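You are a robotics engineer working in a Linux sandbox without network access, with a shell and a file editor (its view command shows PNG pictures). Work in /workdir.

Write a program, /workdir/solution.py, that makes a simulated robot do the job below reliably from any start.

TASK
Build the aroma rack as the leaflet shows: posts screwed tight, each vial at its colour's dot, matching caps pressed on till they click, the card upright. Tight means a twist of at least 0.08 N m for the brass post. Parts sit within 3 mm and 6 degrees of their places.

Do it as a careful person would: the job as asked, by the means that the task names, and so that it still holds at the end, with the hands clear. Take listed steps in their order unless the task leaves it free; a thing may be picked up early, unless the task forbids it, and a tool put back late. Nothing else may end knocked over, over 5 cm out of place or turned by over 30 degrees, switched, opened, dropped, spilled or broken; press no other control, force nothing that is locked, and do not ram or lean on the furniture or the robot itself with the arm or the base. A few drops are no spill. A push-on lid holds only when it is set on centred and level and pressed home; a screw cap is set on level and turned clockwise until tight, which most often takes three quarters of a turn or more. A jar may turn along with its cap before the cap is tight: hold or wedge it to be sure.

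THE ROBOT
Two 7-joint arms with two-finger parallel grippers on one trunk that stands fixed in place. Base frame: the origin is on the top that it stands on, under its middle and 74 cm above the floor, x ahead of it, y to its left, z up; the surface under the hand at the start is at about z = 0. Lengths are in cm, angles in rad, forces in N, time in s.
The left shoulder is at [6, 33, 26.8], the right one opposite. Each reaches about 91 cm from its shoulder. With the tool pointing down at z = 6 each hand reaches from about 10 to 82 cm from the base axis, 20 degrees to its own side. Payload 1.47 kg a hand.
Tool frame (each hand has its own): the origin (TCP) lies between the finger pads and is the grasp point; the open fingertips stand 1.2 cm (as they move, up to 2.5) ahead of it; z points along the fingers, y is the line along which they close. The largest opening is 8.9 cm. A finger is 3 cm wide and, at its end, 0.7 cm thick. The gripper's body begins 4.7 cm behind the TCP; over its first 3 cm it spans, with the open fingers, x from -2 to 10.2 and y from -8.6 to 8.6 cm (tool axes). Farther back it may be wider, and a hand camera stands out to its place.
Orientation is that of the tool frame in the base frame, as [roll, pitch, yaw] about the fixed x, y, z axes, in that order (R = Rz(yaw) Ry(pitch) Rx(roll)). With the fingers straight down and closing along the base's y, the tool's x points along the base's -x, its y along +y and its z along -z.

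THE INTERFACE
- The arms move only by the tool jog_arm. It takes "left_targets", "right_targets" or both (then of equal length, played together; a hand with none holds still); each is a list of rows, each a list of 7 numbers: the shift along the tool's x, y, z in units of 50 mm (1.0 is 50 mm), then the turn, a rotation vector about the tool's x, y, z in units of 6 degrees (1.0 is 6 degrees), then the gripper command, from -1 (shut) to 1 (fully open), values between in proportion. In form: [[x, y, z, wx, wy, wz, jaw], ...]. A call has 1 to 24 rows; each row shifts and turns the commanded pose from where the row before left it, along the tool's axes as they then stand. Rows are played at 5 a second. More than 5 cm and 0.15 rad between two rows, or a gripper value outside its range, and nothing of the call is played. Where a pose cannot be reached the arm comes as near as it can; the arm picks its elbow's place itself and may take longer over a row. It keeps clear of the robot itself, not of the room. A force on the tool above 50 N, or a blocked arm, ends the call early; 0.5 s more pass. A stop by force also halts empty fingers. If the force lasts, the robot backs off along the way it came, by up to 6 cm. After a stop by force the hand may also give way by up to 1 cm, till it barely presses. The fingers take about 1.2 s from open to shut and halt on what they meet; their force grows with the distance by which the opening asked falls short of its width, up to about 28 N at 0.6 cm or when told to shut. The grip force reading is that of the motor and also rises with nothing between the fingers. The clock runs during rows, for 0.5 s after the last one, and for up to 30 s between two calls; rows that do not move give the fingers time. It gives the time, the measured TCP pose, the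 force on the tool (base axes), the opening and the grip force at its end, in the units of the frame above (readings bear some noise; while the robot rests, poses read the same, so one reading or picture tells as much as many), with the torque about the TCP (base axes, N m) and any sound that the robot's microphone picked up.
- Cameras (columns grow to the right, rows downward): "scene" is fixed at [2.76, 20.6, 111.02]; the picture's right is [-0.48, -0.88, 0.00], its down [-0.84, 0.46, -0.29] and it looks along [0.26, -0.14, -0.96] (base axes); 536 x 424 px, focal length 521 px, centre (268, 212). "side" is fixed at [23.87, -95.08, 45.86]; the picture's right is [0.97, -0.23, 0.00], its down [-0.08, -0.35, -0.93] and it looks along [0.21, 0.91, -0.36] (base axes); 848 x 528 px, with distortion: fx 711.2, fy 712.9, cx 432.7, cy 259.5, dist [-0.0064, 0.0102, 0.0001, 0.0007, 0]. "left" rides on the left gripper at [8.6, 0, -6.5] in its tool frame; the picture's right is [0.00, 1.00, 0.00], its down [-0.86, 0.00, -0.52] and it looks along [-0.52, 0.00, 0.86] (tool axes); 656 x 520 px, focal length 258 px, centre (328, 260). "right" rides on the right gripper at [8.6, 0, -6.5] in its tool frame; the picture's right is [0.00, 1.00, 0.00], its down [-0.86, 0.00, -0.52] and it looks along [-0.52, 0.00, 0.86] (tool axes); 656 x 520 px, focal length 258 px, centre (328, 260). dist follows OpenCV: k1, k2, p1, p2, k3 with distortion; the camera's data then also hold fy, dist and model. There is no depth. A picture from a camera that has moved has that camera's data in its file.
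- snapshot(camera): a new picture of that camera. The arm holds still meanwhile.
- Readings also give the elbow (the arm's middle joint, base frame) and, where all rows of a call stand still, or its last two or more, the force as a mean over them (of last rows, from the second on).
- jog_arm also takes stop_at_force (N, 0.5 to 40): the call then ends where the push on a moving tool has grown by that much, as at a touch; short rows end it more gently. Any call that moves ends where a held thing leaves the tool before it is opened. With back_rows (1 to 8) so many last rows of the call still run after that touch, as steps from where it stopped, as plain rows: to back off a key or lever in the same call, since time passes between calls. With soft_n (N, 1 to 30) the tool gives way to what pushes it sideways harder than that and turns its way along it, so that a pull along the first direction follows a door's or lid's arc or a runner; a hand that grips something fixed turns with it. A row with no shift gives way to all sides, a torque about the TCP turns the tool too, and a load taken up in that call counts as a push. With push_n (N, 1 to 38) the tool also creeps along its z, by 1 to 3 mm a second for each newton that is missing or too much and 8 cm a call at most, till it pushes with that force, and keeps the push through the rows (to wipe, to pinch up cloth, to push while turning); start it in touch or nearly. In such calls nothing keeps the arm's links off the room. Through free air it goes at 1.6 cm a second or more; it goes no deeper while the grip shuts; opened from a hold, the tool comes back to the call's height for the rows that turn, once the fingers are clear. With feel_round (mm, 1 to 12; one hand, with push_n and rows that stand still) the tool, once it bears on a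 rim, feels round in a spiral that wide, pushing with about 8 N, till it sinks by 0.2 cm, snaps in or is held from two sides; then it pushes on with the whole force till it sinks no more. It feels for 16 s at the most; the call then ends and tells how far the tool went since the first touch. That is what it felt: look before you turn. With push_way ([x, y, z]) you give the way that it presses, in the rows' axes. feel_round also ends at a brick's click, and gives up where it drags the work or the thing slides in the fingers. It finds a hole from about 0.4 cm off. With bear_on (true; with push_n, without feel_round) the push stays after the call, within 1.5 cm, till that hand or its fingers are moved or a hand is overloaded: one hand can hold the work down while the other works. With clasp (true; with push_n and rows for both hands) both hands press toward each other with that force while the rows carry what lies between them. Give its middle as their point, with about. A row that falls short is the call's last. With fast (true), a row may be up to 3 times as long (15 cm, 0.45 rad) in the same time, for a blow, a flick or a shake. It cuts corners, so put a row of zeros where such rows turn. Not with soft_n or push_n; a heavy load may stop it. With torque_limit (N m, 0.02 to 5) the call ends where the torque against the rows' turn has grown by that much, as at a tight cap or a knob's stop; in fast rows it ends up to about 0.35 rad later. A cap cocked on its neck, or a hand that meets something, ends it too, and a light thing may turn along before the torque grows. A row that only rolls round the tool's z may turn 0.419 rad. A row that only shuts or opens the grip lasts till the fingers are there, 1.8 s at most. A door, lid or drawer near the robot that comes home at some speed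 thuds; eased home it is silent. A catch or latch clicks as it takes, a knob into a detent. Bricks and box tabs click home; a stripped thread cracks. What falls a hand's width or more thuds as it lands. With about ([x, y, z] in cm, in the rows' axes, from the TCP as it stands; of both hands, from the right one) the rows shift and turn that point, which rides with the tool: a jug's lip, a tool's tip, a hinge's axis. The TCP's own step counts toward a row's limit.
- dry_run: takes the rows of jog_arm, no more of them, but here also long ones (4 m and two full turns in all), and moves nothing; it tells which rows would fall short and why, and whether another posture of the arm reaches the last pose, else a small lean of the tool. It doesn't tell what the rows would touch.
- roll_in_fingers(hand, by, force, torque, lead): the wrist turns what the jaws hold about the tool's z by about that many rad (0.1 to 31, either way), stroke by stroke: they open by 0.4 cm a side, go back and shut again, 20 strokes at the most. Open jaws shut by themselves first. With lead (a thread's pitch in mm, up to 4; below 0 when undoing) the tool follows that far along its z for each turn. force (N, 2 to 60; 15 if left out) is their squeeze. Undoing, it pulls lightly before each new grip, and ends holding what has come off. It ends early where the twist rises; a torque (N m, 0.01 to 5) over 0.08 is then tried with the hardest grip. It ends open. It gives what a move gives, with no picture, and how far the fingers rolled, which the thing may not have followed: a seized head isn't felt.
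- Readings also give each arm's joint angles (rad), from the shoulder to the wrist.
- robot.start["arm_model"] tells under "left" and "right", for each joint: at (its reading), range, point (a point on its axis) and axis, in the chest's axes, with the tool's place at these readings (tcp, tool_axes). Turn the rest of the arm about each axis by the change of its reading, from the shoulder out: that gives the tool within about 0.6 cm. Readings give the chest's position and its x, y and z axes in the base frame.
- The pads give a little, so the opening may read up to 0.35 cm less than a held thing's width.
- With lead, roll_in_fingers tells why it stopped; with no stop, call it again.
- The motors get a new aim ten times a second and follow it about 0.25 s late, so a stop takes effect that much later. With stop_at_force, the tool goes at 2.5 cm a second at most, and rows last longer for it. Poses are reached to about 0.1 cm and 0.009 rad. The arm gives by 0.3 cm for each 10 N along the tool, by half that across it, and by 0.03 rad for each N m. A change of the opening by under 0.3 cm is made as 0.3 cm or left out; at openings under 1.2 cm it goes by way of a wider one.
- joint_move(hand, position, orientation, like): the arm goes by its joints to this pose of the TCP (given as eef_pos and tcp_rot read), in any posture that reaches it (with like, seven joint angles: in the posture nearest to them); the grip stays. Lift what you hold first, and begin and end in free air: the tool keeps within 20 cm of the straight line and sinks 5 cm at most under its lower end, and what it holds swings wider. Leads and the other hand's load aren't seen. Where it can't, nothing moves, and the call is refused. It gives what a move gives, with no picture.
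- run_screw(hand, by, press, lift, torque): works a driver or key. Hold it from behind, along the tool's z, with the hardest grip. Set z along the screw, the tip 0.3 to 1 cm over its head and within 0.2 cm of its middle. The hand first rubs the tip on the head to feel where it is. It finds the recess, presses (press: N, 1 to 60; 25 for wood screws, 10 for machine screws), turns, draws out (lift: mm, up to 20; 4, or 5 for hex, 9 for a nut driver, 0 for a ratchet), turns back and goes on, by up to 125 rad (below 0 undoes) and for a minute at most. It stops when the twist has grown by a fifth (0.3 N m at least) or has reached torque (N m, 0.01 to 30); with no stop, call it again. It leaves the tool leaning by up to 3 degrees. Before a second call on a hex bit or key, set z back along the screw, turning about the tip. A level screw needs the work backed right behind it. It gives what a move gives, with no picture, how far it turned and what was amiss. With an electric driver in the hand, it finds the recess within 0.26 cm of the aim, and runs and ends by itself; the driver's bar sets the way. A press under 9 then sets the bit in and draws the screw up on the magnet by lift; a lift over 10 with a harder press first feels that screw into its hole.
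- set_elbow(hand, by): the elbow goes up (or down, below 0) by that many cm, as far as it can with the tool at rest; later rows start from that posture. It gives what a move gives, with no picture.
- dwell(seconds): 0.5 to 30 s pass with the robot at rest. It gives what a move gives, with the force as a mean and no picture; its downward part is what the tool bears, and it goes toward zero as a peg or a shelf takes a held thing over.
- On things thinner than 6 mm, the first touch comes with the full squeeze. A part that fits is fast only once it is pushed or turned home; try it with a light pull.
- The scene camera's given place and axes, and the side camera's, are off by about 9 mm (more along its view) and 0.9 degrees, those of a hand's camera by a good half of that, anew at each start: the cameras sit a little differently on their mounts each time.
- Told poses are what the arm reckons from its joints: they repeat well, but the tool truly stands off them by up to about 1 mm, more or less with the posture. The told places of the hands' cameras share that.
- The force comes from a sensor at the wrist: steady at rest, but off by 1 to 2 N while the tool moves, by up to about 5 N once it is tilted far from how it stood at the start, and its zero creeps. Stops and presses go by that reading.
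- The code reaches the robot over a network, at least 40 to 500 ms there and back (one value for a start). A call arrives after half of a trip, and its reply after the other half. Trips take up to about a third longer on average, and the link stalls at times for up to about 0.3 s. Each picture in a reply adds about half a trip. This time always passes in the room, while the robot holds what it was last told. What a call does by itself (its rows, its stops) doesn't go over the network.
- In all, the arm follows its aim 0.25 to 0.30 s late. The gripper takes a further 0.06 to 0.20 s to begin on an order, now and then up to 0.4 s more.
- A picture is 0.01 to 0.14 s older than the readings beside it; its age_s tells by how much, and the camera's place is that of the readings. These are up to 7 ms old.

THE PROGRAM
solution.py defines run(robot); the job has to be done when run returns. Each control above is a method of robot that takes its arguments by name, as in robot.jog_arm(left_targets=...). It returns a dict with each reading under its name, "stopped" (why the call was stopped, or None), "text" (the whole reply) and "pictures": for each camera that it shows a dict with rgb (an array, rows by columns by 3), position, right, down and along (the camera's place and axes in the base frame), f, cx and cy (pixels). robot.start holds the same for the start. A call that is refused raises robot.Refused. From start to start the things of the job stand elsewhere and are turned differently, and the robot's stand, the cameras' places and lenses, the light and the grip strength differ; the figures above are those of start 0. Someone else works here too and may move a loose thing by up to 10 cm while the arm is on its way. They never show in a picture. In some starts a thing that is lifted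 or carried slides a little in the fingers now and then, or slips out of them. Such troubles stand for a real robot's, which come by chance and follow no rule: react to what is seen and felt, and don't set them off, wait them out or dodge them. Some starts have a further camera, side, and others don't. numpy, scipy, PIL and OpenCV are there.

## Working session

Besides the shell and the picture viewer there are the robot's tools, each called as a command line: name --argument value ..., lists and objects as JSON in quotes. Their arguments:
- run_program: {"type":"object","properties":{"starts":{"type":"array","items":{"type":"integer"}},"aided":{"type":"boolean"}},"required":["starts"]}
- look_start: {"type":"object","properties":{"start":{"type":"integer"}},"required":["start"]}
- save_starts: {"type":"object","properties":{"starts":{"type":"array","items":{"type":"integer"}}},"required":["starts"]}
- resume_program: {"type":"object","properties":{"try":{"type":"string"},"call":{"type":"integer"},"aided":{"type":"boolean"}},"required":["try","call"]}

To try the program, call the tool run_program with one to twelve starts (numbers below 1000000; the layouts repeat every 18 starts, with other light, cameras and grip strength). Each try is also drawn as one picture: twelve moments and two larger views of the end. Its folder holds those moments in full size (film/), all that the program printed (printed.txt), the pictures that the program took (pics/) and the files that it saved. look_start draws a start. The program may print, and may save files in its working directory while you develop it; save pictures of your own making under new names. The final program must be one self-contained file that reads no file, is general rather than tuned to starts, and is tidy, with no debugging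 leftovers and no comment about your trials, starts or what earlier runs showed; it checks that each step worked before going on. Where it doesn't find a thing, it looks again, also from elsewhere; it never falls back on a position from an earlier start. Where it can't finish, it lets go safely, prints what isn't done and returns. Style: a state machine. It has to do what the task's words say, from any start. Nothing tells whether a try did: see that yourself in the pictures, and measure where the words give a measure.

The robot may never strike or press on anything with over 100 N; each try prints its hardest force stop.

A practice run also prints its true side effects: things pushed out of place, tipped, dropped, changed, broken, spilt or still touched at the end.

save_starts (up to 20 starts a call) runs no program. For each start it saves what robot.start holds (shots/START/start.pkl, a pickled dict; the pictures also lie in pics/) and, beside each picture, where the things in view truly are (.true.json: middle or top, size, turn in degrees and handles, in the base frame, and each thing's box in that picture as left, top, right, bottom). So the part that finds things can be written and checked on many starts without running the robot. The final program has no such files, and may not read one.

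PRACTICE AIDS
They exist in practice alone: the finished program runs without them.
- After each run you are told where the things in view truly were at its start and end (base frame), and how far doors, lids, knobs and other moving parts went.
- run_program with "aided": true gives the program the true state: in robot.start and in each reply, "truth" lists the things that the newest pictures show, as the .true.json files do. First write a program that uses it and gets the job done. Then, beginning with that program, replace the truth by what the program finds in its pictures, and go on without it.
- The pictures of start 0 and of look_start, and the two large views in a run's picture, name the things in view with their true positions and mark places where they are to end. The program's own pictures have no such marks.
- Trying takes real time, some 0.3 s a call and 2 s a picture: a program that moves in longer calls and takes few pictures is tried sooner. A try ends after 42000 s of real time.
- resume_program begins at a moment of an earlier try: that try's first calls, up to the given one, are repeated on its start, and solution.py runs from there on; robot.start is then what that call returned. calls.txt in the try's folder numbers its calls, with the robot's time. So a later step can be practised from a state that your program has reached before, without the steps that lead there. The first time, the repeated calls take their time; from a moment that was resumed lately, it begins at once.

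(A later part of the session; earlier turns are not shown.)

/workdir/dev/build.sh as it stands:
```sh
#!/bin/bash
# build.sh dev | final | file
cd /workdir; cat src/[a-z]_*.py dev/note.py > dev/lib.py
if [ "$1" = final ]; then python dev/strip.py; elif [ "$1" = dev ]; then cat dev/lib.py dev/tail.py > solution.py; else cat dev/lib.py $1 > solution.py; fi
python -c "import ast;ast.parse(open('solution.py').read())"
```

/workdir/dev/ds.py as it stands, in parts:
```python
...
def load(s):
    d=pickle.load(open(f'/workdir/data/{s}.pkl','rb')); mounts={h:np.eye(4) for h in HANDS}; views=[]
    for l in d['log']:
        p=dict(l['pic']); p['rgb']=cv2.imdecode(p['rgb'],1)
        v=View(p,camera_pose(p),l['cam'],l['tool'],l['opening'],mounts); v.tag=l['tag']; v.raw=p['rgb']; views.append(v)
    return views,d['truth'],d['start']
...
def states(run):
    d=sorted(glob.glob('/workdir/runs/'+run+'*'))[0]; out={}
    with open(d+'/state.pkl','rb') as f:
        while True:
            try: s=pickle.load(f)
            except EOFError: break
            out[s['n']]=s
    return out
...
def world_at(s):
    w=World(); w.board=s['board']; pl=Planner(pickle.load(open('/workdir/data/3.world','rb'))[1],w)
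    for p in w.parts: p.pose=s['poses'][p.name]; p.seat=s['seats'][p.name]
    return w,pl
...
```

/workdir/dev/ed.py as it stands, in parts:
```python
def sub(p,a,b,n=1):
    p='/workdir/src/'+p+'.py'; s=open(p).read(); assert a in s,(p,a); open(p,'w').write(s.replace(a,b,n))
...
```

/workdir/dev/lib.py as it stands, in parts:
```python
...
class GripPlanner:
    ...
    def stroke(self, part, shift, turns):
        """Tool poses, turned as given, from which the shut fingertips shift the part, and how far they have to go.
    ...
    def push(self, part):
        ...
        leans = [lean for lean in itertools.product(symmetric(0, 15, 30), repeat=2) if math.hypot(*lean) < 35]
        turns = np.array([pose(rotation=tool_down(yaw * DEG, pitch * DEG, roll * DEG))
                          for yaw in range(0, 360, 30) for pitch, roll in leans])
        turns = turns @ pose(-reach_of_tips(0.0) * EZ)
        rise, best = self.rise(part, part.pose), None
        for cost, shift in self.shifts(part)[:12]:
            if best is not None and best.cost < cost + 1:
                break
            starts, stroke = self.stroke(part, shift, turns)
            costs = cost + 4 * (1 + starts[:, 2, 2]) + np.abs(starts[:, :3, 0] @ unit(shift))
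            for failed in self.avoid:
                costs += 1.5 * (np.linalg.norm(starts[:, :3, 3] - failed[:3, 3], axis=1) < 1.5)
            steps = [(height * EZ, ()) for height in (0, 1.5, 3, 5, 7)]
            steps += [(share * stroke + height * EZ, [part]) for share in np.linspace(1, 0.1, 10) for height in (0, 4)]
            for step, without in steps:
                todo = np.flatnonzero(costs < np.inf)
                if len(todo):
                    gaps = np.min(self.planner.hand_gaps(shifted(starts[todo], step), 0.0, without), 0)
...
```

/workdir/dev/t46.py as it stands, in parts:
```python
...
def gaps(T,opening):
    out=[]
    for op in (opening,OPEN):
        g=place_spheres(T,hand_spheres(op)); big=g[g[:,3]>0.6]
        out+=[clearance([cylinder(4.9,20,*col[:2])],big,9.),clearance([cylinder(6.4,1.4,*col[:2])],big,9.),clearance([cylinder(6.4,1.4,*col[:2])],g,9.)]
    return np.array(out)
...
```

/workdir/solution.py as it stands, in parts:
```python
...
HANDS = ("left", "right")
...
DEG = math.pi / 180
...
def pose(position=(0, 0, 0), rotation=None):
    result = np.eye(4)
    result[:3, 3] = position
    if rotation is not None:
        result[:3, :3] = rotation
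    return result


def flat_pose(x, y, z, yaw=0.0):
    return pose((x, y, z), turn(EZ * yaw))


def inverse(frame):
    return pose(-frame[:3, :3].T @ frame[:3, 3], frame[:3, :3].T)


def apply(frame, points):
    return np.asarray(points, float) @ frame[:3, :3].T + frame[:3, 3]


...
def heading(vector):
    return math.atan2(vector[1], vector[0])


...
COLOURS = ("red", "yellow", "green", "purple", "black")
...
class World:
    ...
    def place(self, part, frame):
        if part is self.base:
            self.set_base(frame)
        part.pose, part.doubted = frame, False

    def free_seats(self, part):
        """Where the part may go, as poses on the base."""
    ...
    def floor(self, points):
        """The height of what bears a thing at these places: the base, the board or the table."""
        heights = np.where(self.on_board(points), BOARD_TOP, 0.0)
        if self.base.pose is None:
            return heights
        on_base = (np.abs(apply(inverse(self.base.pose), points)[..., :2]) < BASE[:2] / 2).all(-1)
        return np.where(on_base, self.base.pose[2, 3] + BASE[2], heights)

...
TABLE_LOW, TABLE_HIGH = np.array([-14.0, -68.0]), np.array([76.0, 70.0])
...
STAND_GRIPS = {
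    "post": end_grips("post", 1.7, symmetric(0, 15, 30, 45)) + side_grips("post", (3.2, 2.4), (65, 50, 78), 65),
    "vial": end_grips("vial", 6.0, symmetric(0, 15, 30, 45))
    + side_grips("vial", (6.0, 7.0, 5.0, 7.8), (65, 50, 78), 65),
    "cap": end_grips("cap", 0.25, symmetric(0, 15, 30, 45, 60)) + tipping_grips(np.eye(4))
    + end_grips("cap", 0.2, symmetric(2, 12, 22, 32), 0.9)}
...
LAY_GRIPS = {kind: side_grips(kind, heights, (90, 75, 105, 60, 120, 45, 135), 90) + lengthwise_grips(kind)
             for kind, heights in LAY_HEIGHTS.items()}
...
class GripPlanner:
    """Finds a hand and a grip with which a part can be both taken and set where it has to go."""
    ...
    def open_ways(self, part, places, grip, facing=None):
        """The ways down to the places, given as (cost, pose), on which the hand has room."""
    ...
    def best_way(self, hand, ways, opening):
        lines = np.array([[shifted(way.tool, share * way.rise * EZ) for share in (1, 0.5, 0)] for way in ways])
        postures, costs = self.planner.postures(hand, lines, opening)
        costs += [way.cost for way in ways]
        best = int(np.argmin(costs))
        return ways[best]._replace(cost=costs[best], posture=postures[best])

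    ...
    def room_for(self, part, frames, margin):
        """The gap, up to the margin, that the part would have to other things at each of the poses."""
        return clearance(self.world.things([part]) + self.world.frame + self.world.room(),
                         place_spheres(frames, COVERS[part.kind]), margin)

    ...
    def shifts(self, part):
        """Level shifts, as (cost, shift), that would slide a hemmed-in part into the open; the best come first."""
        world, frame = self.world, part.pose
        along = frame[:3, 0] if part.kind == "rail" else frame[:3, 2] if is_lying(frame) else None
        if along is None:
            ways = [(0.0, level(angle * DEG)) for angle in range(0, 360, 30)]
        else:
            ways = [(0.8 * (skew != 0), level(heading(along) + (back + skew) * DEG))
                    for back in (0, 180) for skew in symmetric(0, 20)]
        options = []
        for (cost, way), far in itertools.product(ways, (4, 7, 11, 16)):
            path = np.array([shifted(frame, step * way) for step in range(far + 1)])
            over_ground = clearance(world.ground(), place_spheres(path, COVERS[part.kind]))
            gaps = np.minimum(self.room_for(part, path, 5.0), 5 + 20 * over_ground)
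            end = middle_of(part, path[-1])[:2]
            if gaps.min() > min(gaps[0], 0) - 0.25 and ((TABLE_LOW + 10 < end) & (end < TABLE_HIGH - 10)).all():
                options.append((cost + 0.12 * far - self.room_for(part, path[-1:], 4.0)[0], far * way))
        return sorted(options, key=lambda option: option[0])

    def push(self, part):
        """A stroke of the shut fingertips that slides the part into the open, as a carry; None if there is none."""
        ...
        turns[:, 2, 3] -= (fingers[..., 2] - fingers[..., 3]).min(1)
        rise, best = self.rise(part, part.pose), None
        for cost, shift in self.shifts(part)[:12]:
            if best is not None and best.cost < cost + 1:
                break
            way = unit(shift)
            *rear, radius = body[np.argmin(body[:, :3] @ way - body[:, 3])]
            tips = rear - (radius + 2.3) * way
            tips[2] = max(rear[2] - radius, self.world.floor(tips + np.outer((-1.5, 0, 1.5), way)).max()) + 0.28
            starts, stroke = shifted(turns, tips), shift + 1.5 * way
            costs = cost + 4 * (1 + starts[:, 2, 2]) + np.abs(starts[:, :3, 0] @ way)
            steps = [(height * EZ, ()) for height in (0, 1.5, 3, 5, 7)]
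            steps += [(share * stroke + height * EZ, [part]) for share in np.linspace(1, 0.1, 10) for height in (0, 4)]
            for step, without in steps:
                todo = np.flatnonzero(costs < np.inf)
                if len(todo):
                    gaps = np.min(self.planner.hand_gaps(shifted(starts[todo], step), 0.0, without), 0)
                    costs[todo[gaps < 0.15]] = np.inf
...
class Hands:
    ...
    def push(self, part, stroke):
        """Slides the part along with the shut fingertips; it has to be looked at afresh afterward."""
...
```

```bash
cd /workdir; cat src/d_plan.py src/e_body.py; cat dev/t83.py dev/t85.py dev/p15.py
```

```text
# ---------------------------------------------------------------------------------------------
# Planning
# ---------------------------------------------------------------------------------------------

PARKED = np.array([1.6, 0.2, -1.7, 0.7, 0.0, 1.7, 0.0])
SINGULAR, JOINT_WEIGHTS, MOST_LEGS = 0.15, (1, 1, 1, 1, 0.7, 0.7, 0.4), 1500
POSTURE_STYLES = ((0, 0, 0), (0.9, -0.8, 0), (-0.9, 0.8, 0), (0, 0, 1.3), (0, 0, -1.3))


class Trouble(Exception):
    """A step did not go as planned; the state machine decides what to do about it."""


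class NoWay(Trouble):
    """An arm cannot get where it should; it has not moved against anything."""


class Lost(Trouble):
    """A part is not where it was thought to be."""

    def __init__(self, part, why):
        super().__init__(f"the {part.name} {why}")
        self.part = part


class Hopeless(Trouble):
    """Trying again would not help."""


class Planner:
    """Finds postures and ways that keep an arm, its hand and its load clear of everything."""

    def __init__(self, start, world):
        chest = np.array(start["chest position"], float)
        self.arms = {hand: Arm(start["arm_model"][hand], chest) for hand in HANDS}
        self.world, self.columns = world, []
        for arm in self.arms.values():
            x, y, _ = arm.foot
            world.feet += [cylinder(FOOT_RADIUS + 0.1, 1.4, x, y), box((6, 6.4, 5), x - 6.7, y, 1.2)]
            self.columns.append(cylinder(COLUMN_RADIUS, 20, x, y))
        world.frame += self.columns
        self.random = np.random.default_rng(0)
        posture, arm = np.array([start["left_joint angles"]], float), self.arms["left"]
        spheres = np.vstack([arm.spheres(posture)[0], place_spheres(arm.tool(posture)[0], hand_spheres(OPEN))])
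        world.least_y = max(world.least_y, (spheres[:, 1] + spheres[:, 3]).max() - 58.9)

    def hand_gaps(self, tools, opening, without=()):
        """The hand's gaps to the ground and to everything else that stands still."""
        spheres = place_spheres(tools, hand_spheres(opening))
        others = np.minimum(clearance(self.world.things(without), spheres, 2.0),
                            clearance(self.world.frame + self.world.room(), spheres, 3.0) - 0.7)
        return clearance(self.world.ground(), spheres, 2.0), others

    def arm_gap(self, hand, postures, opening, other=PARKED):
        """What is left of the margins between the arm and the robot, the room and the things."""
        arm, other_arm = self.arms[hand], self.arms[OTHER[hand]]
        links = arm.spheres(postures)
        gripper = hand_spheres(opening)
        gripper = np.vstack([gripper[gripper[:, 3] > 0.6], (0, 0, 1, 1.8)])
        wrist, gripper = links[:, arm.link_of >= 5], place_spheres(arm.tool(postures), gripper)
        far = np.concatenate([wrist, gripper], 1)
        moving = np.concatenate([links[:, (arm.link_of > 1) & (arm.link_of < 5)], far], 1)
        opposite = np.vstack([other_arm.spheres(other[None])[0],
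                              apply(other_arm.tool(other[None])[0], [(3, 0, -5)]).ravel().tolist() + [10]])

        def least(a, b):
            apart = np.linalg.norm(a[:, :, None, :3] - b[:, None, :, :3], axis=-1)
            return (apart - a[:, :, None, 3] - b[:, None, :, 3]).min((1, 2))

        return np.min([
            clearance(self.world.room(), moving) - 1.5,
            clearance(self.world.ground() + self.world.things(), links[:, arm.link_of >= 3]) - 1.5,
            clearance(self.columns, wrist) - 3.9, clearance(self.columns, gripper) - 2.6,
            clearance(MAST, moving) - 1.5, least(far, links[:, arm.link_of <= 2]) - 2.6,
            least(moving, opposite[None]) - 3.2], 0)

    def postures(self, hand, ways, opening):
        """Follows each way (a row of tool poses) with the arm: the first posture and its cost."""
        arm = self.arms[hand]
        best, costs = np.zeros((len(ways), 7)), np.full(len(ways), np.inf)
        for style in POSTURE_STYLES:
            todo = np.flatnonzero(costs > 1.0)
            if not len(todo):
                break
            seeds = arm.guess(ways[todo, 0])
            seeds[:, [0, 2, 4]] += style
            first, good = arm.solve(ways[todo, 0], seeds, 24, 0.14, 0.0 if any(style) else 0.3)
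            chain = [first]
            for step in range(1, ways.shape[1]):
                posture, arrived = arm.solve(ways[todo, step], chain[-1], 8, 0.03)
                good &= arrived & (np.abs(posture - chain[-1]).max(1) < 0.6)
                chain.append(posture)
            if not good.any():
                continue
            todo, chain = todo[good], np.stack(chain, 1)[good]
            free = self.arm_gap(hand, chain.reshape(-1, 7), opening).reshape(len(todo), -1).min(1)
            slack = np.minimum(chain - arm.low, arm.high - chain).min(1)
            cost = (3 * np.maximum(0, 0.25 - slack).sum(1) + 2 * np.maximum(0, 0.6 - slack[:, 6])
                    + 0.3 * np.abs(chain[:, 0, 2]) + 0.15 * np.abs(chain[:, 0, 4])
                    + 2 * np.maximum(0, 0.25 - np.abs(chain[:, :, 5]).min(1))
                    + 0.3 * np.maximum(0, 3 - free) + 3 * (free < 0.55))
            cost[free < 0] = np.inf
            better = cost < costs[todo]
            best[todo[better]], costs[todo[better]] = chain[better, 0], cost[better]
        return best, costs

    def travel_gap(self, hand, postures, opening, load, other):
        """What is left of the wider margins that hold while the arm travels."""
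        spheres, without = hand_spheres(opening), ()
        if load is not None:
            part, in_hand = load
            spheres, without = np.vstack([spheres, place_spheres(in_hand, COVERS[part.kind])]), (part,)
        spheres = place_spheres(self.arms[hand].tool(postures), spheres)
        solids = self.world.ground() + self.world.things(without) + self.world.frame + self.world.room()
        return np.minimum(clearance(solids, spheres, 3.0) - 2.5,
                          self.arm_gap(hand, postures, opening, other) - 1.5)

    def is_free(self, hand, a, b, *state):
        """Whether a straight joint move keeps the margins that its ends have, or leads out of a tight spot."""
        shares = np.linspace(0, 1, 3 + int(np.abs(b - a).max() / 0.04))
        line = a + shares[:, None] * (b - a)
        needed = max(min(*self.travel_gap(hand, np.array([a, b]), *state), 0) - 0.3, -2.4)
        for postures in (line[::6], line):
            gaps = self.travel_gap(hand, postures, *state)
            if (gaps < np.minimum(needed, np.maximum.accumulate(gaps) - 0.05)).any():
                return False
        return True

    def route(self, hand, start, goal, trail, *state):
        """Postures to pass on straight joint moves from start to goal; the trail is how the arm came to the start."""
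        nodes, checked = np.array([start, goal]), {}

        def is_free(leg):
            if leg not in checked:
                checked[leg] = self.is_free(hand, *nodes[list(leg)], *state)
            return checked[leg]

        if is_free((0, 1)):
            return self.split(hand, nodes)
        for extra in self.stopovers(hand, nodes, trail, *state):
            nodes = np.vstack([nodes, extra])
            spans = np.abs((nodes - nodes[:, None]) * JOINT_WEIGHTS).max(-1) + 0.5
            while len(checked) < MOST_LEGS:
                spans[tuple(zip(*(leg for leg, free in checked.items() if not free)))] = np.inf
                before, chain = dijkstra(spans, indices=0, return_predecessors=True)[1], [1]
                while chain[0] > 0:
                    chain.insert(0, before[chain[0]])
                if chain[0] < 0:
                    break
                if all(map(is_free, sorted(zip(chain, chain[1:]), key=min))):
                    return self.split(hand, nodes[chain])
        raise NoWay(f"the {hand} arm has no free way")

    def stopovers(self, hand, ends, trail, *state):
        """Batches of free postures: first along the trail and above the ends, then ever wider around the line."""
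        arm, least = self.arms[hand], min(self.travel_gap(hand, ends, *state).min(), 0)
        tools = np.array([shifted(tool, shift) for tool in arm.tool(ends) for shift in (
            6 * EZ, 14 * EZ, 12 * EZ + 10 * EX, 10 * unit(tool[:3, 3] - arm.foot) + 5 * EZ)])
        postures, tightest = np.vstack([arm.solve(tools, np.repeat(ends, 4, 0), 10, 0.15)[0], *trail[-3:]]), -2.0
        for spread in (0.25, 0.4, 0.55, 0.7, 0.85) * 4:
            free = self.travel_gap(hand, postures, *state) > max(least, tightest) - 0.05
            yield postures[free & (np.abs(postures[:, [1, 5]]).min(1) > SINGULAR)]
            postures = ends[0] + self.random.random((16, 1)) * (ends[1] - ends[0])
            postures += self.random.normal(0, spread, postures.shape)
            postures[::2, 2] = 0.5 - postures[::2, 0]
            postures, tightest = np.clip(postures, arm.low + 0.2, arm.high - 0.2), -0.6

    def split(self, hand, postures):
        """Halves each leg until the tool keeps close to a straight line on it."""
        result = []
        for a, b in zip(postures, postures[1:]):
            shares = np.linspace(0, 1, 13)[:, None]
            places = self.arms[hand].tool(a + shares * (b - a))[:, :3, 3]
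            off_line = np.linalg.norm(places - places[0] - shares * (places[-1] - places[0]), axis=1).max()
            sinking = min(places[0, 2], places[-1, 2]) - places[:, 2].min()
            middles = a + shares[[6, 5, 7, 4, 8]] * (b - a)
            middle = middles[np.argmax(np.minimum(np.abs(middles[:, 1]), SINGULAR))]
            result += self.split(hand, [a, middle, b]) if off_line > 16 or sinking > 3.5 else [b]
        return result


# ---------------------------------------------------------------------------------------------
# Moving
# ---------------------------------------------------------------------------------------------

ROW_SHIFT, ROW_TURN, ROW_TIME, CALL_ROWS = 5.0, 6 * DEG, 0.2, 24


class Body:
    """The robot's controls in terms of poses, with its readings and what each hand holds."""

    def __init__(self, robot, planner):
        self.robot, self.planner = robot, planner
        self.reading, self.heard = robot.start, []
        self.aim = {hand: self.tool(hand) for hand in HANDS}
        self.jaw = {hand: OPEN for hand in HANDS}
        self.load = {hand: None for hand in HANDS}
        self.retreat = {hand: None for hand in HANDS}
        self.trail = {hand: [] for hand in HANDS}

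    def tool(self, hand):
        rotation = Rotation.from_euler("xyz", self.reading[hand + "_tcp_rot"]).as_matrix()
        return pose(self.reading[hand + "_eef_pos"], rotation)

    def posture(self, hand):
        return np.array(self.reading[hand + "_joint angles"], float)

    def opening(self, hand):
        return self.reading[hand + "_gripper_width"]

    def force(self, hand):
        return np.array(self.reading.get(hand + "_mean force", self.reading[hand + "_contact_force"]), float)

    def call(self, control, **arguments):
        try:
            self.reading = getattr(self.robot, control)(**arguments)
        except self.robot.Refused as refusal:
            raise NoWay(f"{control} was refused: {refusal}") from None
        self.heard += [line for line in self.reading["text"].splitlines() if line.startswith("heard")]
        return self.reading

    def rest(self, seconds=0.5):
        self.call("dwell", seconds=seconds)

    def take_aim(self, hand):
        """Takes the measured pose for the commanded one; right for a hand that nothing pushes."""
        self.aim[hand] = self.tool(hand)

    def row(self, hand, start, end):
        step = inverse(start) @ end
        jaw = float(np.clip(2 * self.jaw[hand] / OPEN - 1, -1, 1))
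        return [*(step[:3, 3] / ROW_SHIFT).tolist(), *(turn_vector(step[:3, :3]) / ROW_TURN).tolist(), jaw]

    def still_rows(self, hand, count):
        return [self.row(hand, np.eye(4), np.eye(4))] * count

    def move(self, hand, *targets, speed=12.0, settle=1, **options):
        """Straight lines through the targets; tells whether they were all played."""
        poses = [self.aim[hand]]
        for target in targets:
            start = poses[-1]
            distance, angle = gap(start, target)
            count = max(1, math.ceil(distance / (speed * ROW_TIME)), math.ceil(angle / min(0.14, speed / 60)))
            poses += [between(start, target, (step + 1) / count) for step in range(count)]
        rows = [self.row(hand, a, b) for a, b in zip(poses, poses[1:])] + self.still_rows(hand, settle)
        for first in range(0, len(rows), CALL_ROWS):
            reply = self.call("jog_arm", **{hand + "_targets": rows[first:first + CALL_ROWS]}, **options)
            if reply["stopped"] or "out of reach" in reply["text"]:
                self.take_aim(hand)
                return False
        self.aim[hand] = poses[-1]
        return True

    def go(self, hand, *targets, **options):
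        """A move through free air, which has to arrive."""
        if not self.move(hand, *targets, **options):
            raise Trouble(f"the {hand} hand was stopped: {self.reading['stopped'] or 'out of reach'}")
        distance, angle = gap(self.tool(hand), self.aim[hand])
        if distance > 0.25 or angle > 0.02:
            self.take_aim(hand)

    def set_jaw(self, hand, opening):
        self.jaw[hand] = opening
        self.call("jog_arm", **{hand + "_targets": self.still_rows(hand, 2)})
        return self.opening(hand)

    def back_off(self, hand):
        """Rises straight up to where the hand began its way down among the things."""
        top, self.retreat[hand] = self.retreat[hand], None
        if top is not None:
            self.go(hand, shifted(self.aim[hand], max(0.0, top[2, 3] - self.aim[hand][2, 3]) * EZ), speed=8)

    def swing(self, hand, posture, target=None, halvings=2):
        """One joint move; where the robot refuses it, it is tried in two halves."""
        tool = self.planner.arms[hand].tool(posture[None])[0] if target is None else target
        angles = Rotation.from_matrix(tool[:3, :3]).as_euler("xyz")
        try:
            reply = self.call("joint_move", hand=hand, position=tool[:3, 3].tolist(),
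                              orientation=angles.tolist(), like=posture.tolist())
        except NoWay:
            if not halvings:
                raise
            self.swing(hand, (self.posture(hand) + posture) / 2, None, halvings - 1)
            return self.swing(hand, posture, target, halvings - 1)
        self.aim[hand] = tool
        if reply["stopped"] or gap(self.tool(hand), tool)[0] > 0.5:
            self.take_aim(hand)
            raise Trouble(f"the {hand} arm was stopped: {reply['stopped']}")

    def travel(self, hand, goal, target=None):
        """Brings the arm into the goal posture by joint moves, each checked from where it starts."""
        planner, route = self.planner, []
        self.back_off(hand)
        state = max(self.opening(hand), 1.0), self.load[hand], self.posture(OTHER[hand])
        for _ in range(12):
            if not route or not planner.is_free(hand, self.posture(hand), route[0], *state):
                route = planner.route(hand, self.posture(hand), goal, self.trail[hand], *state)
            posture = route.pop(0)
            self.trail[hand].append(self.posture(hand))
            self.swing(hand, posture, None if route else target)
            if not route:
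                return
        raise NoWay(f"the {hand} arm does not get into its posture")

    def is_parked(self, hand):
        return self.tool(hand)[2, 3] > 55

    def park(self, hand):
        if not self.is_parked(hand):
            self.travel(hand, PARKED)

    def reach(self, hand, target, posture, opening=None):
        """Parks the other arm and brings the tool to the target in the given posture, with that opening."""
        self.park(OTHER[hand])
        if opening is not None and opening < self.jaw[hand]:
            self.back_off(hand)
            self.set_jaw(hand, opening)
        self.travel(hand, posture, target)
        if opening is not None:
            self.set_jaw(hand, opening)

from ds import *
k=int(sys.argv[1]); rng=np.random.default_rng(k)
S=states('050_start480' if k%2==0 else '050_start475'); s=S[110]
w,pl=world_at(s); w.dots=list(COLOURS); G=GripPlanner(pl); part=w.vials[2]
for v in w.vials:
    if v is not part: v.pose=w.base.pose@w.free_seats(v)[0]
frames=[part.pose] if k==0 else []
while len(frames)<int(sys.argv[2]):
    f=w.board@lying_pose((rng.uniform(-11,5),rng.uniform(23,34),BOARD_TOP+VIAL_RADIUS),rng.uniform(0,6.283))@pose(-4.85*EZ)
    sp=np.vstack([sphere_grid((0,),(0,),np.linspace(1.1,7.6,20),VIAL_RADIUS),sphere_grid((0,),(0,),[8.7],0.96)])
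    g=clearance(w.holders(),place_spheres(f[None],sp))[0]
    if -0.03<g<0.3: frames.append(f)
from collections import Counter
C=Counter(); bad=[]
for f in frames:
    part.pose=f; t0=time.time()
    seat,c=G.next_carry(part,w.free_seats(part))
    r='grip' if c else 'push' if G.push(part) else 'none'
    C[r]+=1
    if r=='none': bad.append(inverse(w.board)@f)
print(C); pickle.dump(bad,open(f'/tmp/bad{k}.pkl','wb'))
from ds import *
bad=sum([pickle.load(open(f'/tmp/bad{k}.pkl','rb')) for k in (0,1)],[])
ims=[]
for f in bad[:18]:
    im=np.full((300,420,3),255,np.uint8); P=lambda p:(int((p[0]+16)*17),int((p[1]-20)*17))
    for c in BOARD_CUPS: cv2.circle(im,P(c),int(CUP_RADIUS*17),(0,120,200),-1)
    cv2.circle(im,P(BOARD_RINGS[0]),int(RING_RADIUS*17),(0,180,220),-1)
    for r,z in ((1.21,8.48),(0.96,9.6)):
        a=f[:3,2]; n=np.cross(EZ,a); o=f[:3,3]
        cv2.fillPoly(im,[np.array([P(o+s*r*n+t*z*a) for s,t in ((1,0),(1,1),(-1,1),(-1,0))])],(0,160,0))
    cv2.rectangle(im,(0,0),(419,299),(0,0,0)); ims.append(im)
while len(ims)%3: ims.append(ims[0]*0)
cv2.imwrite('/workdir/v/a.png',np.vstack([np.hstack(ims[i:i+3]) for i in range(0,len(ims),3)]))

def drop_card(job, rng):
    w, body, hands, part = job.world, job.body, job.hands, job.world.card
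    grips = hands.grips
    carry = grips.carry(part, [(0.0, part.pose)], SEAT_GRIPS['card'])
    part.seat, part.done = None, False
    hands.approach(part, carry); hands.lift(); hand = carry.hand
    stand, slot = w.card_slots()
    for _ in range(30):
        share = rng.choice([0.0, rng.uniform(0, 0.25), rng.uniform(0, 1), rng.uniform(0, 1)])
        flip = flat_pose(0, 0, 0, math.pi * rng.integers(2))
        frame = flat_pose(*((1 - share) * stand + share * slot)[:3, 3] + (*rng.normal(0, 0.2 + 6 * min(share, 1 - share), 2), 0), heading(stand[:3, 0]) + share * rng.uniform(-1.5, 1.5)) @ flip
        frame = shifted(frame, EZ * (rng.uniform(4.2, 6.5) if share == 0 else rng.uniform(6, 10)))
        while grips.room_for(part, frame[None], 3.0)[0] < 2.6 and frame[2, 3] < 25: frame = shifted(frame, EZ)
        ways = grips.open_ways(part, [(0.0, frame)], carry.grip)
        if not ways: continue
        way = grips.best_way(hand, [x._replace(rise=0.1) for x in ways], carry.grip.opening)
        if way.cost < np.inf: break
    else:
        hands.put_back(); return
    body.reach(hand, way.tool, way.posture)
    body.jaw[hand] = 1.6
    toward = unit((slot - frame)[:3, 3] * (1, 1, 0)) if share else 0
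    body.load[hand] = None
    part.last, part.pose = middle_of(part, frame), None
    body.move(hand, shifted(body.aim[hand], 4 * toward + 2.5 * EZ), speed=10, settle=3)
    body.rest(2.0)
    note('DROP', f'{share:.2f}', frame[:3, 3], [(t['centre'], t['yaw'], t['tilt'], t['foot_top_z']) for t in body.robot._r.snapshot(camera='scene').get('truth', []) if 'card' in t['name']])

def run(robot):
    job = Job(Spy(robot)); TRUTH['eyes'] = job.eyes
    job.run(); note('END')
    job.survey = job.choose; w = job.world
    rng = np.random.default_rng(int(abs(w.board[0, 3]) * 1e4) + 1)
    grips = job.hands.grips; plain = grips.next_carry; forced = [0]
    def next_carry(part, seats):
        if forced[0] and is_flat_card(part):
            forced[0] -= 1; return None, None
        return plain(part, seats)
    grips.next_carry = next_carry
    for trial in range(7):
        forced[0] = 2 * (trial in (1, 4))
        if not all(p.done for p in w.parts): break
        job.tries.clear(); job.hemmed_in.clear(); job.hands.grips.avoid.clear(); job.hands.grips.failures.clear()
        try:
            drop_card(job, rng)
        except Trouble as trouble:
            note('HARNESS', trouble); job.part, job.trouble, job.failed = w.card, trouble, None; w.card.doubted = True; job.survey = job.recover
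        job.run(); note('END', w.card.done); job.survey = job.choose
```

```bash
cd /workdir; cp solution.py /tmp/sol_keep.py; dev/build.sh dev; cp /tmp/sol_keep.py solution.py; cd dev; cat > t86.py <<'E'
from ds import *
for k in (0,1):
    S=states('050_start480' if k%2==0 else '050_start475'); s=S[110]
    w,pl=world_at(s); w.dots=list(COLOURS); G=GripPlanner(pl); part=w.vials[2]
    for v in w.vials:
        if v is not part: v.pose=w.base.pose@w.free_seats(v)[0]
    print('board',w.board[:3,3],heading(w.board[:3,0])/DEG,[ (p.name,np.round(apply(inverse(w.board),p.pose[:3,3]),1)) for p in w.caps if p.pose is not None])
    for f in pickle.load(open(f'/tmp/bad{k}.pkl','rb')):
        part.pose=w.board@f
        print(k,np.round(f[:3,3],1),round(heading(f[:3,2])/DEG), 'world',np.round(part.pose[:3,3],1))
        n=0;m=0
        for g in LAY_GRIPS['vial']+STAND_GRIPS['vial']:
            ways=G.open_ways(part,[(0,part.pose)],g)
            if ways:
                n+=1
                m+=any(G.best_way(h,ways,g.opening).cost<np.inf for h in HANDS)
        print('  grips with room',n,'reach',m,'shifts',[(round(c,1),np.round(sh,1).tolist()) for c,sh in G.shifts(part)[:4]])
E
PYTHONPATH=. python t86.py
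```

```text
Traceback (most recent call last):
  File "/workdir/dev/t86.py", line 1, in <module>
    from ds import *
  File "/workdir/dev/ds.py", line 2, in <module>
    from lib import *
  File "/workdir/dev/lib.py", line 9, in <module>
    import cv2
ModuleNotFoundError: No module named 'cv2'
```

```bash
cd /workdir/dev; echo $PYTHONPATH; python t86.py
```

```text
board [29.85 -6.88  0.  ] 0.15117588239466104 [('red cap', array([ -5.1, -34.6,   0.9])), ('yellow cap', array([ -2.7, -16. ,   0.9])), ('green cap', array([  4.7, -33.3,   0.9])), ('purple cap', array([  4.8, -27.7,   0.9])), ('black cap', array([-12.6, -31.9,   0.9]))]
0 [ 2.1 22.7  2.1] 119 world [31.9 15.9  2.1]
  grips with room 0 reach 0 shifts [(np.float64(-2.1), [7.7, -14.0, 0.0]), (np.float64(-0.4), [5.3, -9.6, 0.0]), (np.float64(0.4), [1.9, -3.5, 0.0]), (np.float64(0.6), [3.4, -6.1, 0.0])]
0 [ 0.6 27.5  2.1] 119 world [30.4 20.6  2.1]
  grips with room 0 reach 0 shifts [(np.float64(-2.1), [-7.9, 13.9, 0.0]), (np.float64(-1.9), [-5.4, 9.6, 0.0]), (np.float64(0.3), [-2.0, 3.5, 0.0]), (np.float64(0.4), [-3.5, 6.1, 0.0])]
0 [-2.8 31.8  2.1] -57 world [26.9 24.9  2.1]
  grips with room 0 reach 0 shifts []
0 [-0.5 30.3  2.1] -72 world [29.3 23.4  2.1]
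  grips with room 0 reach 0 shifts [(np.float64(-2.2), [3.4, -10.5, 0.0]), (np.float64(-2.1), [5.0, -15.2, 0.0]), (np.float64(0.3), [2.2, -6.7, 0.0]), (np.float64(0.3), [1.2, -3.8, 0.0])]
board [ 35.73 -12.99   0.  ] -0.061830779596794755 [('red cap', array([ -5.4, -32. ,   0.9])), ('yellow cap', array([ -0.9, -22.1,   0.9])), ('green cap', array([  1.2, -30.3,   0.9])), ('purple cap', array([  4. , -24.9,   0.9])), ('black cap', array([-26.7, -30.3,   0.1]))]
1 [-0.7 28.9  2.1] -70 world [35.  16.   2.1]
  grips with room 0 reach 0 shifts [(np.float64(0.3), [-5.5, 15.0, 0.0]), (np.float64(0.4), [-1.4, 3.8, 0.0]), (np.float64(0.6), [-2.4, 6.6, 0.0]), (np.float64(1.1), [-3.8, 10.3, 0.0])]
1 [-0.6 29.3  2.1] -73 world [35.1 16.3  2.1]
  grips with room 0 reach 0 shifts [(np.float64(-0.4), [-4.7, 15.3, 0.0]), (np.float64(0.6), [-1.2, 3.8, 0.0]), (np.float64(0.9), [-2.0, 6.7, 0.0]), (np.float64(1.4), [-3.2, 10.5, 0.0])]
```

```bash
cd /workdir/dev; cat ed.py; cat > _e.py <<'E'
from ed import *
sub('i_grip','''        tips[2] = max(rear[2] - radius, self.world.floor(tips + np.outer((-1.5, 0, 1.5), way)).max()) + 0.28
''','''        tips[2] = max(rear[2] - 0.35, self.world.floor(tips + np.outer((-1.5, 0, 1.5), way)).max() + 0.28)
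''')
sub('i_grip','''            starts, stroke = self.stroke(part, shift, turns)
''','''            starts, stroke = self.stroke(part, shift, flat_pose(0, 0, 0, heading(shift)) @ turns)
''')
sub('i_grip','''            if gaps.min() > min(gaps[0], 0) - 0.25 and ((TABLE_LOW + 10 < end) & (end < TABLE_HIGH - 10)).all():
                options.append((cost + 0.12 * far - self.room_for(part, path[-1:], 4.0)[0], far * way))
''','''            graze = max(0.0, min(gaps[0], 0) - gaps.min() - 0.25)
            if graze < 0.6 and ((TABLE_LOW + 10 < end) & (end < TABLE_HIGH - 10)).all():
                options.append((cost + 10 * graze + 0.12 * far - self.room_for(part, path[-1:], 4.0)[0], far * way))
''')
E
python _e.py; cd ..; dev/build.sh dev; cp /tmp/sol_keep.py solution.py; cd dev; cat > t87.py <<'E'
from ds import *
for k in (0,1):
    S=states('050_start480' if k%2==0 else '050_start475'); s=S[110]
    w,pl=world_at(s); w.dots=list(COLOURS); G=GripPlanner(pl); part=w.vials[2]
    for v in w.vials:
        if v is not part: v.pose=w.base.pose@w.free_seats(v)[0]
    for f in pickle.load(open(f'/tmp/bad{k}.pkl','rb')):
        part.pose=w.board@f; t0=time.time()
        c=G.push(part)
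        print(k,np.round(f[:3,3],1),round(heading(f[:3,2])/DEG), c and (c.hand,round(c.cost,1),np.round((c.place.frame-part.pose)[:3,3],1)),round(time.time()-t0,1))
E
python t87.py
```

```text
def sub(p,a,b,n=1):
    p='/workdir/src/'+p+'.py'; s=open(p).read(); assert a in s,(p,a); open(p,'w').write(s.replace(a,b,n))
def cut(p,a,z,b):
    """replace from a up to (not including) z"""
    p='/workdir/src/'+p+'.py'; s=open(p).read(); i=s.index(a); j=s.index(z,i+1) if z else len(s); open(p,'w').write(s[:i]+b+s[j:])
0 [ 2.1 22.7  2.1] 119 ('left', np.float64(4.2), array([-0.6,  4. ,  0. ])) 0.4
0 [ 0.6 27.5  2.1] 119 ('left', np.float64(2.0), array([-3.5,  6.1,  0. ])) 0.3
0 [-2.8 31.8  2.1] -57 ('left', np.float64(3.8), array([-0.9,  3.9,  0. ])) 0.4
0 [-0.5 30.3  2.1] -72 ('left', np.float64(4.8), array([-1.2,  3.8,  0. ])) 0.7
1 [-0.7 28.9  2.1] -70 ('left', np.float64(1.8), array([  5.5, -15. ,   0. ])) 0.4
1 [-0.6 29.3  2.1] -73 ('right', np.float64(5.9), array([ 2.4, -3.2,  0. ])) 0.3
```

```bash
cd /workdir/dev; (timeout 550 python t83.py 2 45 > /tmp/m2.txt 2>&1 &  timeout 550 python t83.py 3 45 > /tmp/m3.txt 2>&1; wait); cat /tmp/m2.txt /tmp/m3.txt; cat low.py; cat t84.py
```

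```text
Counter({'grip': 36, 'push': 9})
Counter({'grip': 41, 'push': 4})
import sys,re,glob
for d in sorted(glob.glob('/workdir/runs/'+sys.argv[1]+'*')):
    print('==',d[-12:])
    L=open(d+'/log.txt',errors='ignore').read().replace('np.float64','').split('END',1)[1].splitlines()
    out=[];cur=None
    for i,l in enumerate(L):
        if 'lowered' in l:
            m=re.search(r'lowered (\(.*?\)+) \[([^\]]*)\]',l); z=float(m.group(2).split()[2])
            cur=(cur or 0)+1; last=(m.group(1),z)
        elif re.search('TROUBLE|DROP|END|PLAN|REVISIT',l):
            if cur: out.append(f'   low x{cur} last {last}'); cur=None
            out.append(l[:75])
    print('\n'.join(x for x in out if 'PLAN' not in x and 'END' not in x and 'x1 last' not in x)[:1800])
from ds import *
import re
R=[]
for d in sorted(glob.glob('/workdir/runs/050*')+glob.glob('/workdir/runs/049*')):
    run=d.split('/')[-1]; S=states(run); L=open(d+'/log.txt',errors='ignore').read().replace('np.float64','').splitlines()
    groups=[];cur=[]
    for l in L:
        m=re.search(r' p(\d+)\] lowered (\(.*?\)+) \[([^\]]*)\]',l)
        if m:
            n=int(m.group(1)); s=S[n]
            if s['load'] and s['load'][0]=='card' and abs((view_of(s).tool@s['load'][1])[2,2])>0.9 and length((view_of(s).tool@s['load'][1])[:2,3]-(s['poses']['base']@flat_pose(SLOT_X,ROW_Y,0))[:2,3])<1.5: cur.append((n,m.group(2),float(m.group(3).split()[2])))
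        elif re.search('TROUBLE|PLAN|END|lean',l) and cur: groups.append(cur); cur=[]
    for g in groups:
        n=g[0][0]; s=S[n]; v=view_of(s); f=v.tool@s['load'][1]; B=s['poses']['base']
        # errors of card and base over the group
        ec=[];eb=[];ey=[]
        for n2,_,_ in g:
            s2=S[n2]; t=get(s2['truth'],'key card'); b=get(s2['truth'],'rack base'); f2=s2['told']=None
            f2=view_of(s2).tool@s2['load'][1]
            if t and b:
                ec.append(B[:3,:3].T@(apply(f2,4.5*EZ)-t[0]['centre'])); eb.append(B[:3,:3].T@(s2['poses']['base'][:3,3]-b[0]['centre'])); ey.append((t[0]['yaw']-b[0]['yaw']+90)%180-90)
        e=np.mean(ec,0)-np.mean(eb,0)
        print(run[2:3],run[-3:],n,'edge' if s['opening']>5 else 'face',s['hand'][0],'n',len(g),'ok ' if g[-1][2]<0.5 else 'BAD',g[-1][1],'rel err along/across',e[:2],'yaw',round(np.mean(ey[:7]),1),'tool x,z.slot',(B[:3,:3].T@v.tool[:3,2]).round(1))
```

```bash
cd /workdir/dev; timeout 500 python t84.py 2>&1 | cut -c1-170 | tail -70
```

```text
9 484 161 face r n 1 ok  (0.0, 0.0) rel err along/across [-0.04 -0.1 ] yaw 0.0 tool x,z.slot [-0. -0. -1.]
9 484 183 edge l n 5 ok  (-0.0, -0.1) rel err along/across [0.01 0.06] yaw 0.0 tool x,z.slot [ 0.   0.9 -0.5]
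9 484 208 edge l n 5 ok  (-0.0, -0.1) rel err along/across [0.   0.11] yaw 0.0 tool x,z.slot [-0.   0.9 -0.5]
9 484 254 edge l n 1 ok  (0.0, 0.0) rel err along/across [0.01 0.03] yaw 0.0 tool x,z.slot [-0.   0.9 -0.5]
9 484 276 edge l n 2 ok  (0.1, 0.0) rel err along/across [0.04 0.05] yaw -0.5 tool x,z.slot [ 0.   0.9 -0.5]
9 484 298 edge l n 5 ok  (-0.0, -0.1) rel err along/across [-0.01  0.08] yaw 0.0 tool x,z.slot [ 0.   0.9 -0.5]
9 484 328 edge l n 7 ok  (-0.2, 0.0) rel err along/across [-0.02  0.04] yaw -0.1 tool x,z.slot [ 0.   0.9 -0.5]
9 484 360 edge l n 6 ok  (0.2, 0.0) rel err along/across [-0.01  0.04] yaw -0.7 tool x,z.slot [ 0.   0.9 -0.5]
0 469 172 face r n 1 ok  (0.0, 0.0, (0.0)) rel err along/across [0.19 0.13] yaw 0.0 tool x,z.slot [ 0.  0. -1.]
0 469 189 face l n 3 ok  (-0.1, 0.0, (0.0)) rel err along/across [0.13 0.06] yaw 0.0 tool x,z.slot [-0. -0. -1.]
0 469 217 edge l n 1 ok  (0.0, 0.0, 0.0) rel err along/across [0.08 0.12] yaw 0.0 tool x,z.slot [-0.   0.9 -0.5]
0 469 239 face l n 1 ok  (0.0, 0.0, (0.0)) rel err along/across [-0.13  0.02] yaw 0.0 tool x,z.slot [-0.  0. -1.]
0 469 270 edge r n 6 ok  (0.3, 0.0, 0.0) rel err along/across [ 0.05 -0.18] yaw -0.3 tool x,z.slot [ 0.   0.9 -0.5]
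0 469 309 edge r n 7 ok  (-0.3, 0.0, 0.0) rel err along/across [0.01 0.09] yaw 0.0 tool x,z.slot [-0.   0.9 -0.5]
0 469 337 edge l n 1 ok  (0.0, 0.0, 0.0) rel err along/across [0.02 0.07] yaw 0.0 tool x,z.slot [ 0.   0.9 -0.3]
0 469 367 edge r n 1 ok  (0.0, 0.0, 0.0) rel err along/across [0.07 0.13] yaw 0.0 tool x,z.slot [ 0.   0.9 -0.5]
0 470 157 face r n 5 ok  (-0.0, -0.1, (0.0)) rel err along/across [ 0.13 -0.01] yaw 0.0 tool x,z.slot [ 0.  0. -1.]
0 470 177 edge l n 35 BAD (-0.3, 0.0, -2.6) rel err along/across [0.03 0.09] yaw -0.6 tool x,z.slot [-0.  -0.9 -0.5]
0 470 222 edge l n 35 BAD (-0.3, 0.0, -2.6) rel err along/across [-0.08 -0.03] yaw -0.9 tool x,z.slot [-0.  -0.9 -0.5]
0 470 267 edge l n 35 BAD (-0.3, 0.0, -2.6) rel err along/across [0.04 0.09] yaw -0.3 tool x,z.slot [ 0.   0.9 -0.5]
0 470 312 edge r n 17 ok  (-0.1, 0.0, -1.3) rel err along/across [-0.03  0.16] yaw 1.0 tool x,z.slot [ 0.   0.9 -0.5]
0 470 353 edge l n 7 ok  (-0.3, 0.0, 0.0) rel err along/across [-0.01  0.  ] yaw -0.9 tool x,z.slot [ 0.  -1.  -0.3]
0 470 386 edge l n 35 BAD (-0.3, 0.0, -2.6) rel err along/across [0.03 0.01] yaw -1.3 tool x,z.slot [ 0.  -0.9 -0.5]
0 470 431 edge r n 35 BAD (-0.3, 0.0, -2.6) rel err along/across [ 0.01 -0.07] yaw -0.3 tool x,z.slot [ 0.  -0.9 -0.5]
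0 470 476 edge l n 1 ok  (0.0, 0.0, 0.0) rel err along/across [-0.13  0.03] yaw 0.0 tool x,z.slot [-0.   0.9 -0.5]
0 470 491 edge l n 35 BAD (-0.3, 0.0, -2.6) rel err along/across [-0.22  0.01] yaw 2.3 tool x,z.slot [-0.  -0.7 -0.7]
0 470 536 edge l n 17 ok  (-0.1, 0.0, -1.3) rel err along/across [ 0.07 -0.03] yaw 1.9 tool x,z.slot [ 0.   0.7 -0.7]
0 470 580 edge l n 35 BAD (-0.3, 0.0, -2.6) rel err along/across [0.05 0.06] yaw -1.0 tool x,z.slot [-0.   0.9 -0.5]
0 470 625 edge r n 35 BAD (-0.3, 0.0, -2.6) rel err along/across [0.02 0.02] yaw 0.0 tool x,z.slot [ 0.  -0.9 -0.5]
0 470 670 edge l n 8 ok  (0.0, 0.0, 1.3) rel err along/across [ 0.03 -0.02] yaw -1.0 tool x,z.slot [-0.  -0.9 -0.5]
0 470 692 edge l n 1 ok  (0.0, 0.0, 0.0) rel err along/across [0.06 0.14] yaw 0.0 tool x,z.slot [-0.   0.9 -0.5]
0 470 720 edge l n 15 ok  (0.0, 0.0, -1.3) rel err along/across [0.08 0.01] yaw 0.7 tool x,z.slot [-0.  -0.9 -0.5]
0 471 161 face r n 1 ok  (0.0, 0.0, (0.0)) rel err along/across [-0.16 -0.04] yaw 0.0 tool x,z.slot [-0.  0. -1.]
0 471 180 face r n 1 ok  (0.0, 0.0, (0.0)) rel err along/across [-0.14 -0.03] yaw 0.0 tool x,z.slot [-0.  0. -1.]
0 471 201 edge r n 2 ok  (0.1, 0.0, 0.0) rel err along/across [ 0.11 -0.26] yaw -0.5 tool x,z.slot [ 0.  -0.9 -0.5]
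0 471 217 face r n 17 BAD (-0.0, -0.3, (0.0)) rel err along/across [0.87 0.01] yaw 0.0 tool x,z.slot [-0. -0. -1.]
0 471 248 edge l n 1 ok  (0.0, 0.0, 0.0) rel err along/across [-0.05  0.04] yaw 1.0 tool x,z.slot [ 0.  -0.9 -0.5]
0 471 273 face l n 6 ok  (0.2, 0.0, (0.0)) rel err along/across [-0.07 -0.01] yaw 0.0 tool x,z.slot [ 0.3 -0.  -1. ]
0 471 304 edge l n 1 ok  (0.0, 0.0, 0.0) rel err along/across [0.03 0.07] yaw 1.0 tool x,z.slot [ 0.  -0.9 -0.5]
0 471 339 edge r n 17 ok  (-0.1, 0.0, -1.3) rel err along/across [ 0.1  -0.12] yaw 0.7 tool x,z.slot [-0.  -0.9 -0.5]
0 471 376 edge l n 3 ok  (-0.1, 0.0, 0.0) rel err along/across [ 0.   -0.06] yaw -0.7 tool x,z.slot [-0.  -0.9 -0.5]
0 473 152 face r n 1 ok  (0.0, 0.0, (0.0)) rel err along/across [ 0.11 -0.01] yaw 0.0 tool x,z.slot [ 0. -0. -1.]
0 475 174 face r n 3 ok  (-0.1, 0.0, (0.0)) rel err along/across [ 0.14 -0.09] yaw -1.0 tool x,z.slot [-0. -0. -1.]
0 475 194 edge r n 35 BAD (-0.3, 0.0, -2.6) rel err along/across [-0.03 -0.35] yaw -1.0 tool x,z.slot [-0.  -0.9 -0.5]
0 475 239 edge r n 8 ok  (0.0, 0.0, 1.3) rel err along/across [-0.08 -0.03] yaw -1.0 tool x,z.slot [ 0.  -0.9 -0.5]
0 475 273 edge r n 35 BAD (-0.3, 0.0, -2.6) rel err along/across [-0.04 -0.32] yaw -1.3 tool x,z.slot [ 0.  -0.9 -0.5]
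0 475 328 edge r n 1 ok  (0.0, 0.0, 0.0) rel err along/across [-0.03 -0.12] yaw 0.0 tool x,z.slot [ 0.  -0.9 -0.5]
0 475 343 edge r n 7 ok  (-0.3, 0.0, 0.0) rel err along/across [-0.06 -0.22] yaw 0.0 tool x,z.slot [-0.  -0.9 -0.5]
0 475 371 edge r n 35 BAD (-0.3, 0.0, -2.6) rel err along/across [-0.07 -0.29] yaw -1.0 tool x,z.slot [-0.  -0.9 -0.5]
0 475 422 edge r n 8 ok  (0.0, 0.0, 1.3) rel err along/across [-0.16 -0.1 ] yaw -0.6 tool x,z.slot [ 0.  -0.9 -0.5]
0 475 447 edge r n 35 BAD (-0.3, 0.0, -2.6) rel err along/across [-0.03 -0.34] yaw -1.0 tool x,z.slot [-0.  -0.9 -0.5]
0 478 184 face r n 3 ok  (-0.1, 0.0, (0.0)) rel err along/across [ 0.06 -0.05] yaw 0.0 tool x,z.slot [-0.  0. -1.]
0 478 202 edge l n 1 ok  (0.0, 0.0, 0.0) rel err along/across [ 0.02 -0.19] yaw 1.0 tool x,z.slot [ 0.  -0.9 -0.3]
0 478 242 edge l n 1 ok  (0.0, 0.0, 0.0) rel err along/across [ 0.05 -0.12] yaw 1.0 tool x,z.slot [ 0.  -0.9 -0.5]
0 478 264 edge l n 1 ok  (0.0, 0.0, 0.0) rel err along/across [ 0.08 -0.02] yaw 0.0 tool x,z.slot [-0.  -1.  -0.3]
0 478 279 edge l n 1 ok  (0.0, 0.0, 0.0) rel err along/across [ 0.09 -0.09] yaw 0.0 tool x,z.slot [-0.  -0.9 -0.5]
0 478 304 edge l n 4 ok  (0.2, 0.0, 0.0) rel err along/across [0.11 0.23] yaw -0.5 tool x,z.slot [-0.  -0.9 -0.5]
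0 478 329 edge l n 1 ok  (0.0, 0.0, 0.0) rel err along/across [ 0.03 -0.05] yaw 0.0 tool x,z.slot [ 0.  -0.9 -0.5]
0 478 358 edge l n 1 ok  (0.0, 0.0, 0.0) rel err along/across [ 0.1  -0.01] yaw 0.0 tool x,z.slot [-0.  -0.9 -0.5]
0 482 165 face r n 1 ok  (0.0, 0.0, (0.0)) rel err along/across [ 0.09 -0.02] yaw 0.0 tool x,z.slot [ 0.  0. -1.]
0 482 182 edge l n 35 BAD (-0.3, 0.0, -2.6) rel err along/across [0.07 0.05] yaw 0.6 tool x,z.slot [ 0.  -0.9 -0.3]
0 482 233 edge r n 1 ok  (0.0, 0.0, 0.0) rel err along/across [0.04 0.09] yaw 1.0 tool x,z.slot [-0.   0.9 -0.5]
0 482 265 edge l n 35 BAD (-0.3, 0.0, -2.6) rel err along/across [ 0.02 -0.02] yaw 0.7 tool x,z.slot [ 0.  -0.9 -0.5]
0 482 310 edge l n 3 ok  (-0.1, 0.0, 0.0) rel err along/across [-0.01 -0.  ] yaw 0.0 tool x,z.slot [-0.  -0.9 -0.5]
0 482 347 edge l n 35 BAD (-0.3, 0.0, -2.6) rel err along/across [0.1  0.02] yaw 0.0 tool x,z.slot [ 0.  -0.9 -0.5]
0 482 392 edge l n 35 BAD (-0.3, 0.0, -2.6) rel err along/across [0.04 0.01] yaw 0.0 tool x,z.slot [-0.  -0.9 -0.5]
0 482 437 edge r n 35 BAD (-0.3, 0.0, -2.6) rel err along/across [-0.06  0.15] yaw 0.0 tool x,z.slot [-0.   0.9 -0.5]
0 482 482 edge l n 1 ok  (0.0, 0.0, 0.0) rel err along/across [-0.03  0.12] yaw 0.0 tool x,z.slot [ 0.   0.9 -0.5]
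0 482 507 edge l n 35 BAD (-0.3, 0.0, -2.6) rel err along/across [ 0.03 -0.  ] yaw 0.4 tool x,z.slot [-0.  -0.9 -0.5]
0 482 552 edge l n 3 ok  (-0.1, 0.0, 0.0) rel err along/across [0.02 0.04] yaw 0.0 tool x,z.slot [-0.  -0.9 -0.5]
```

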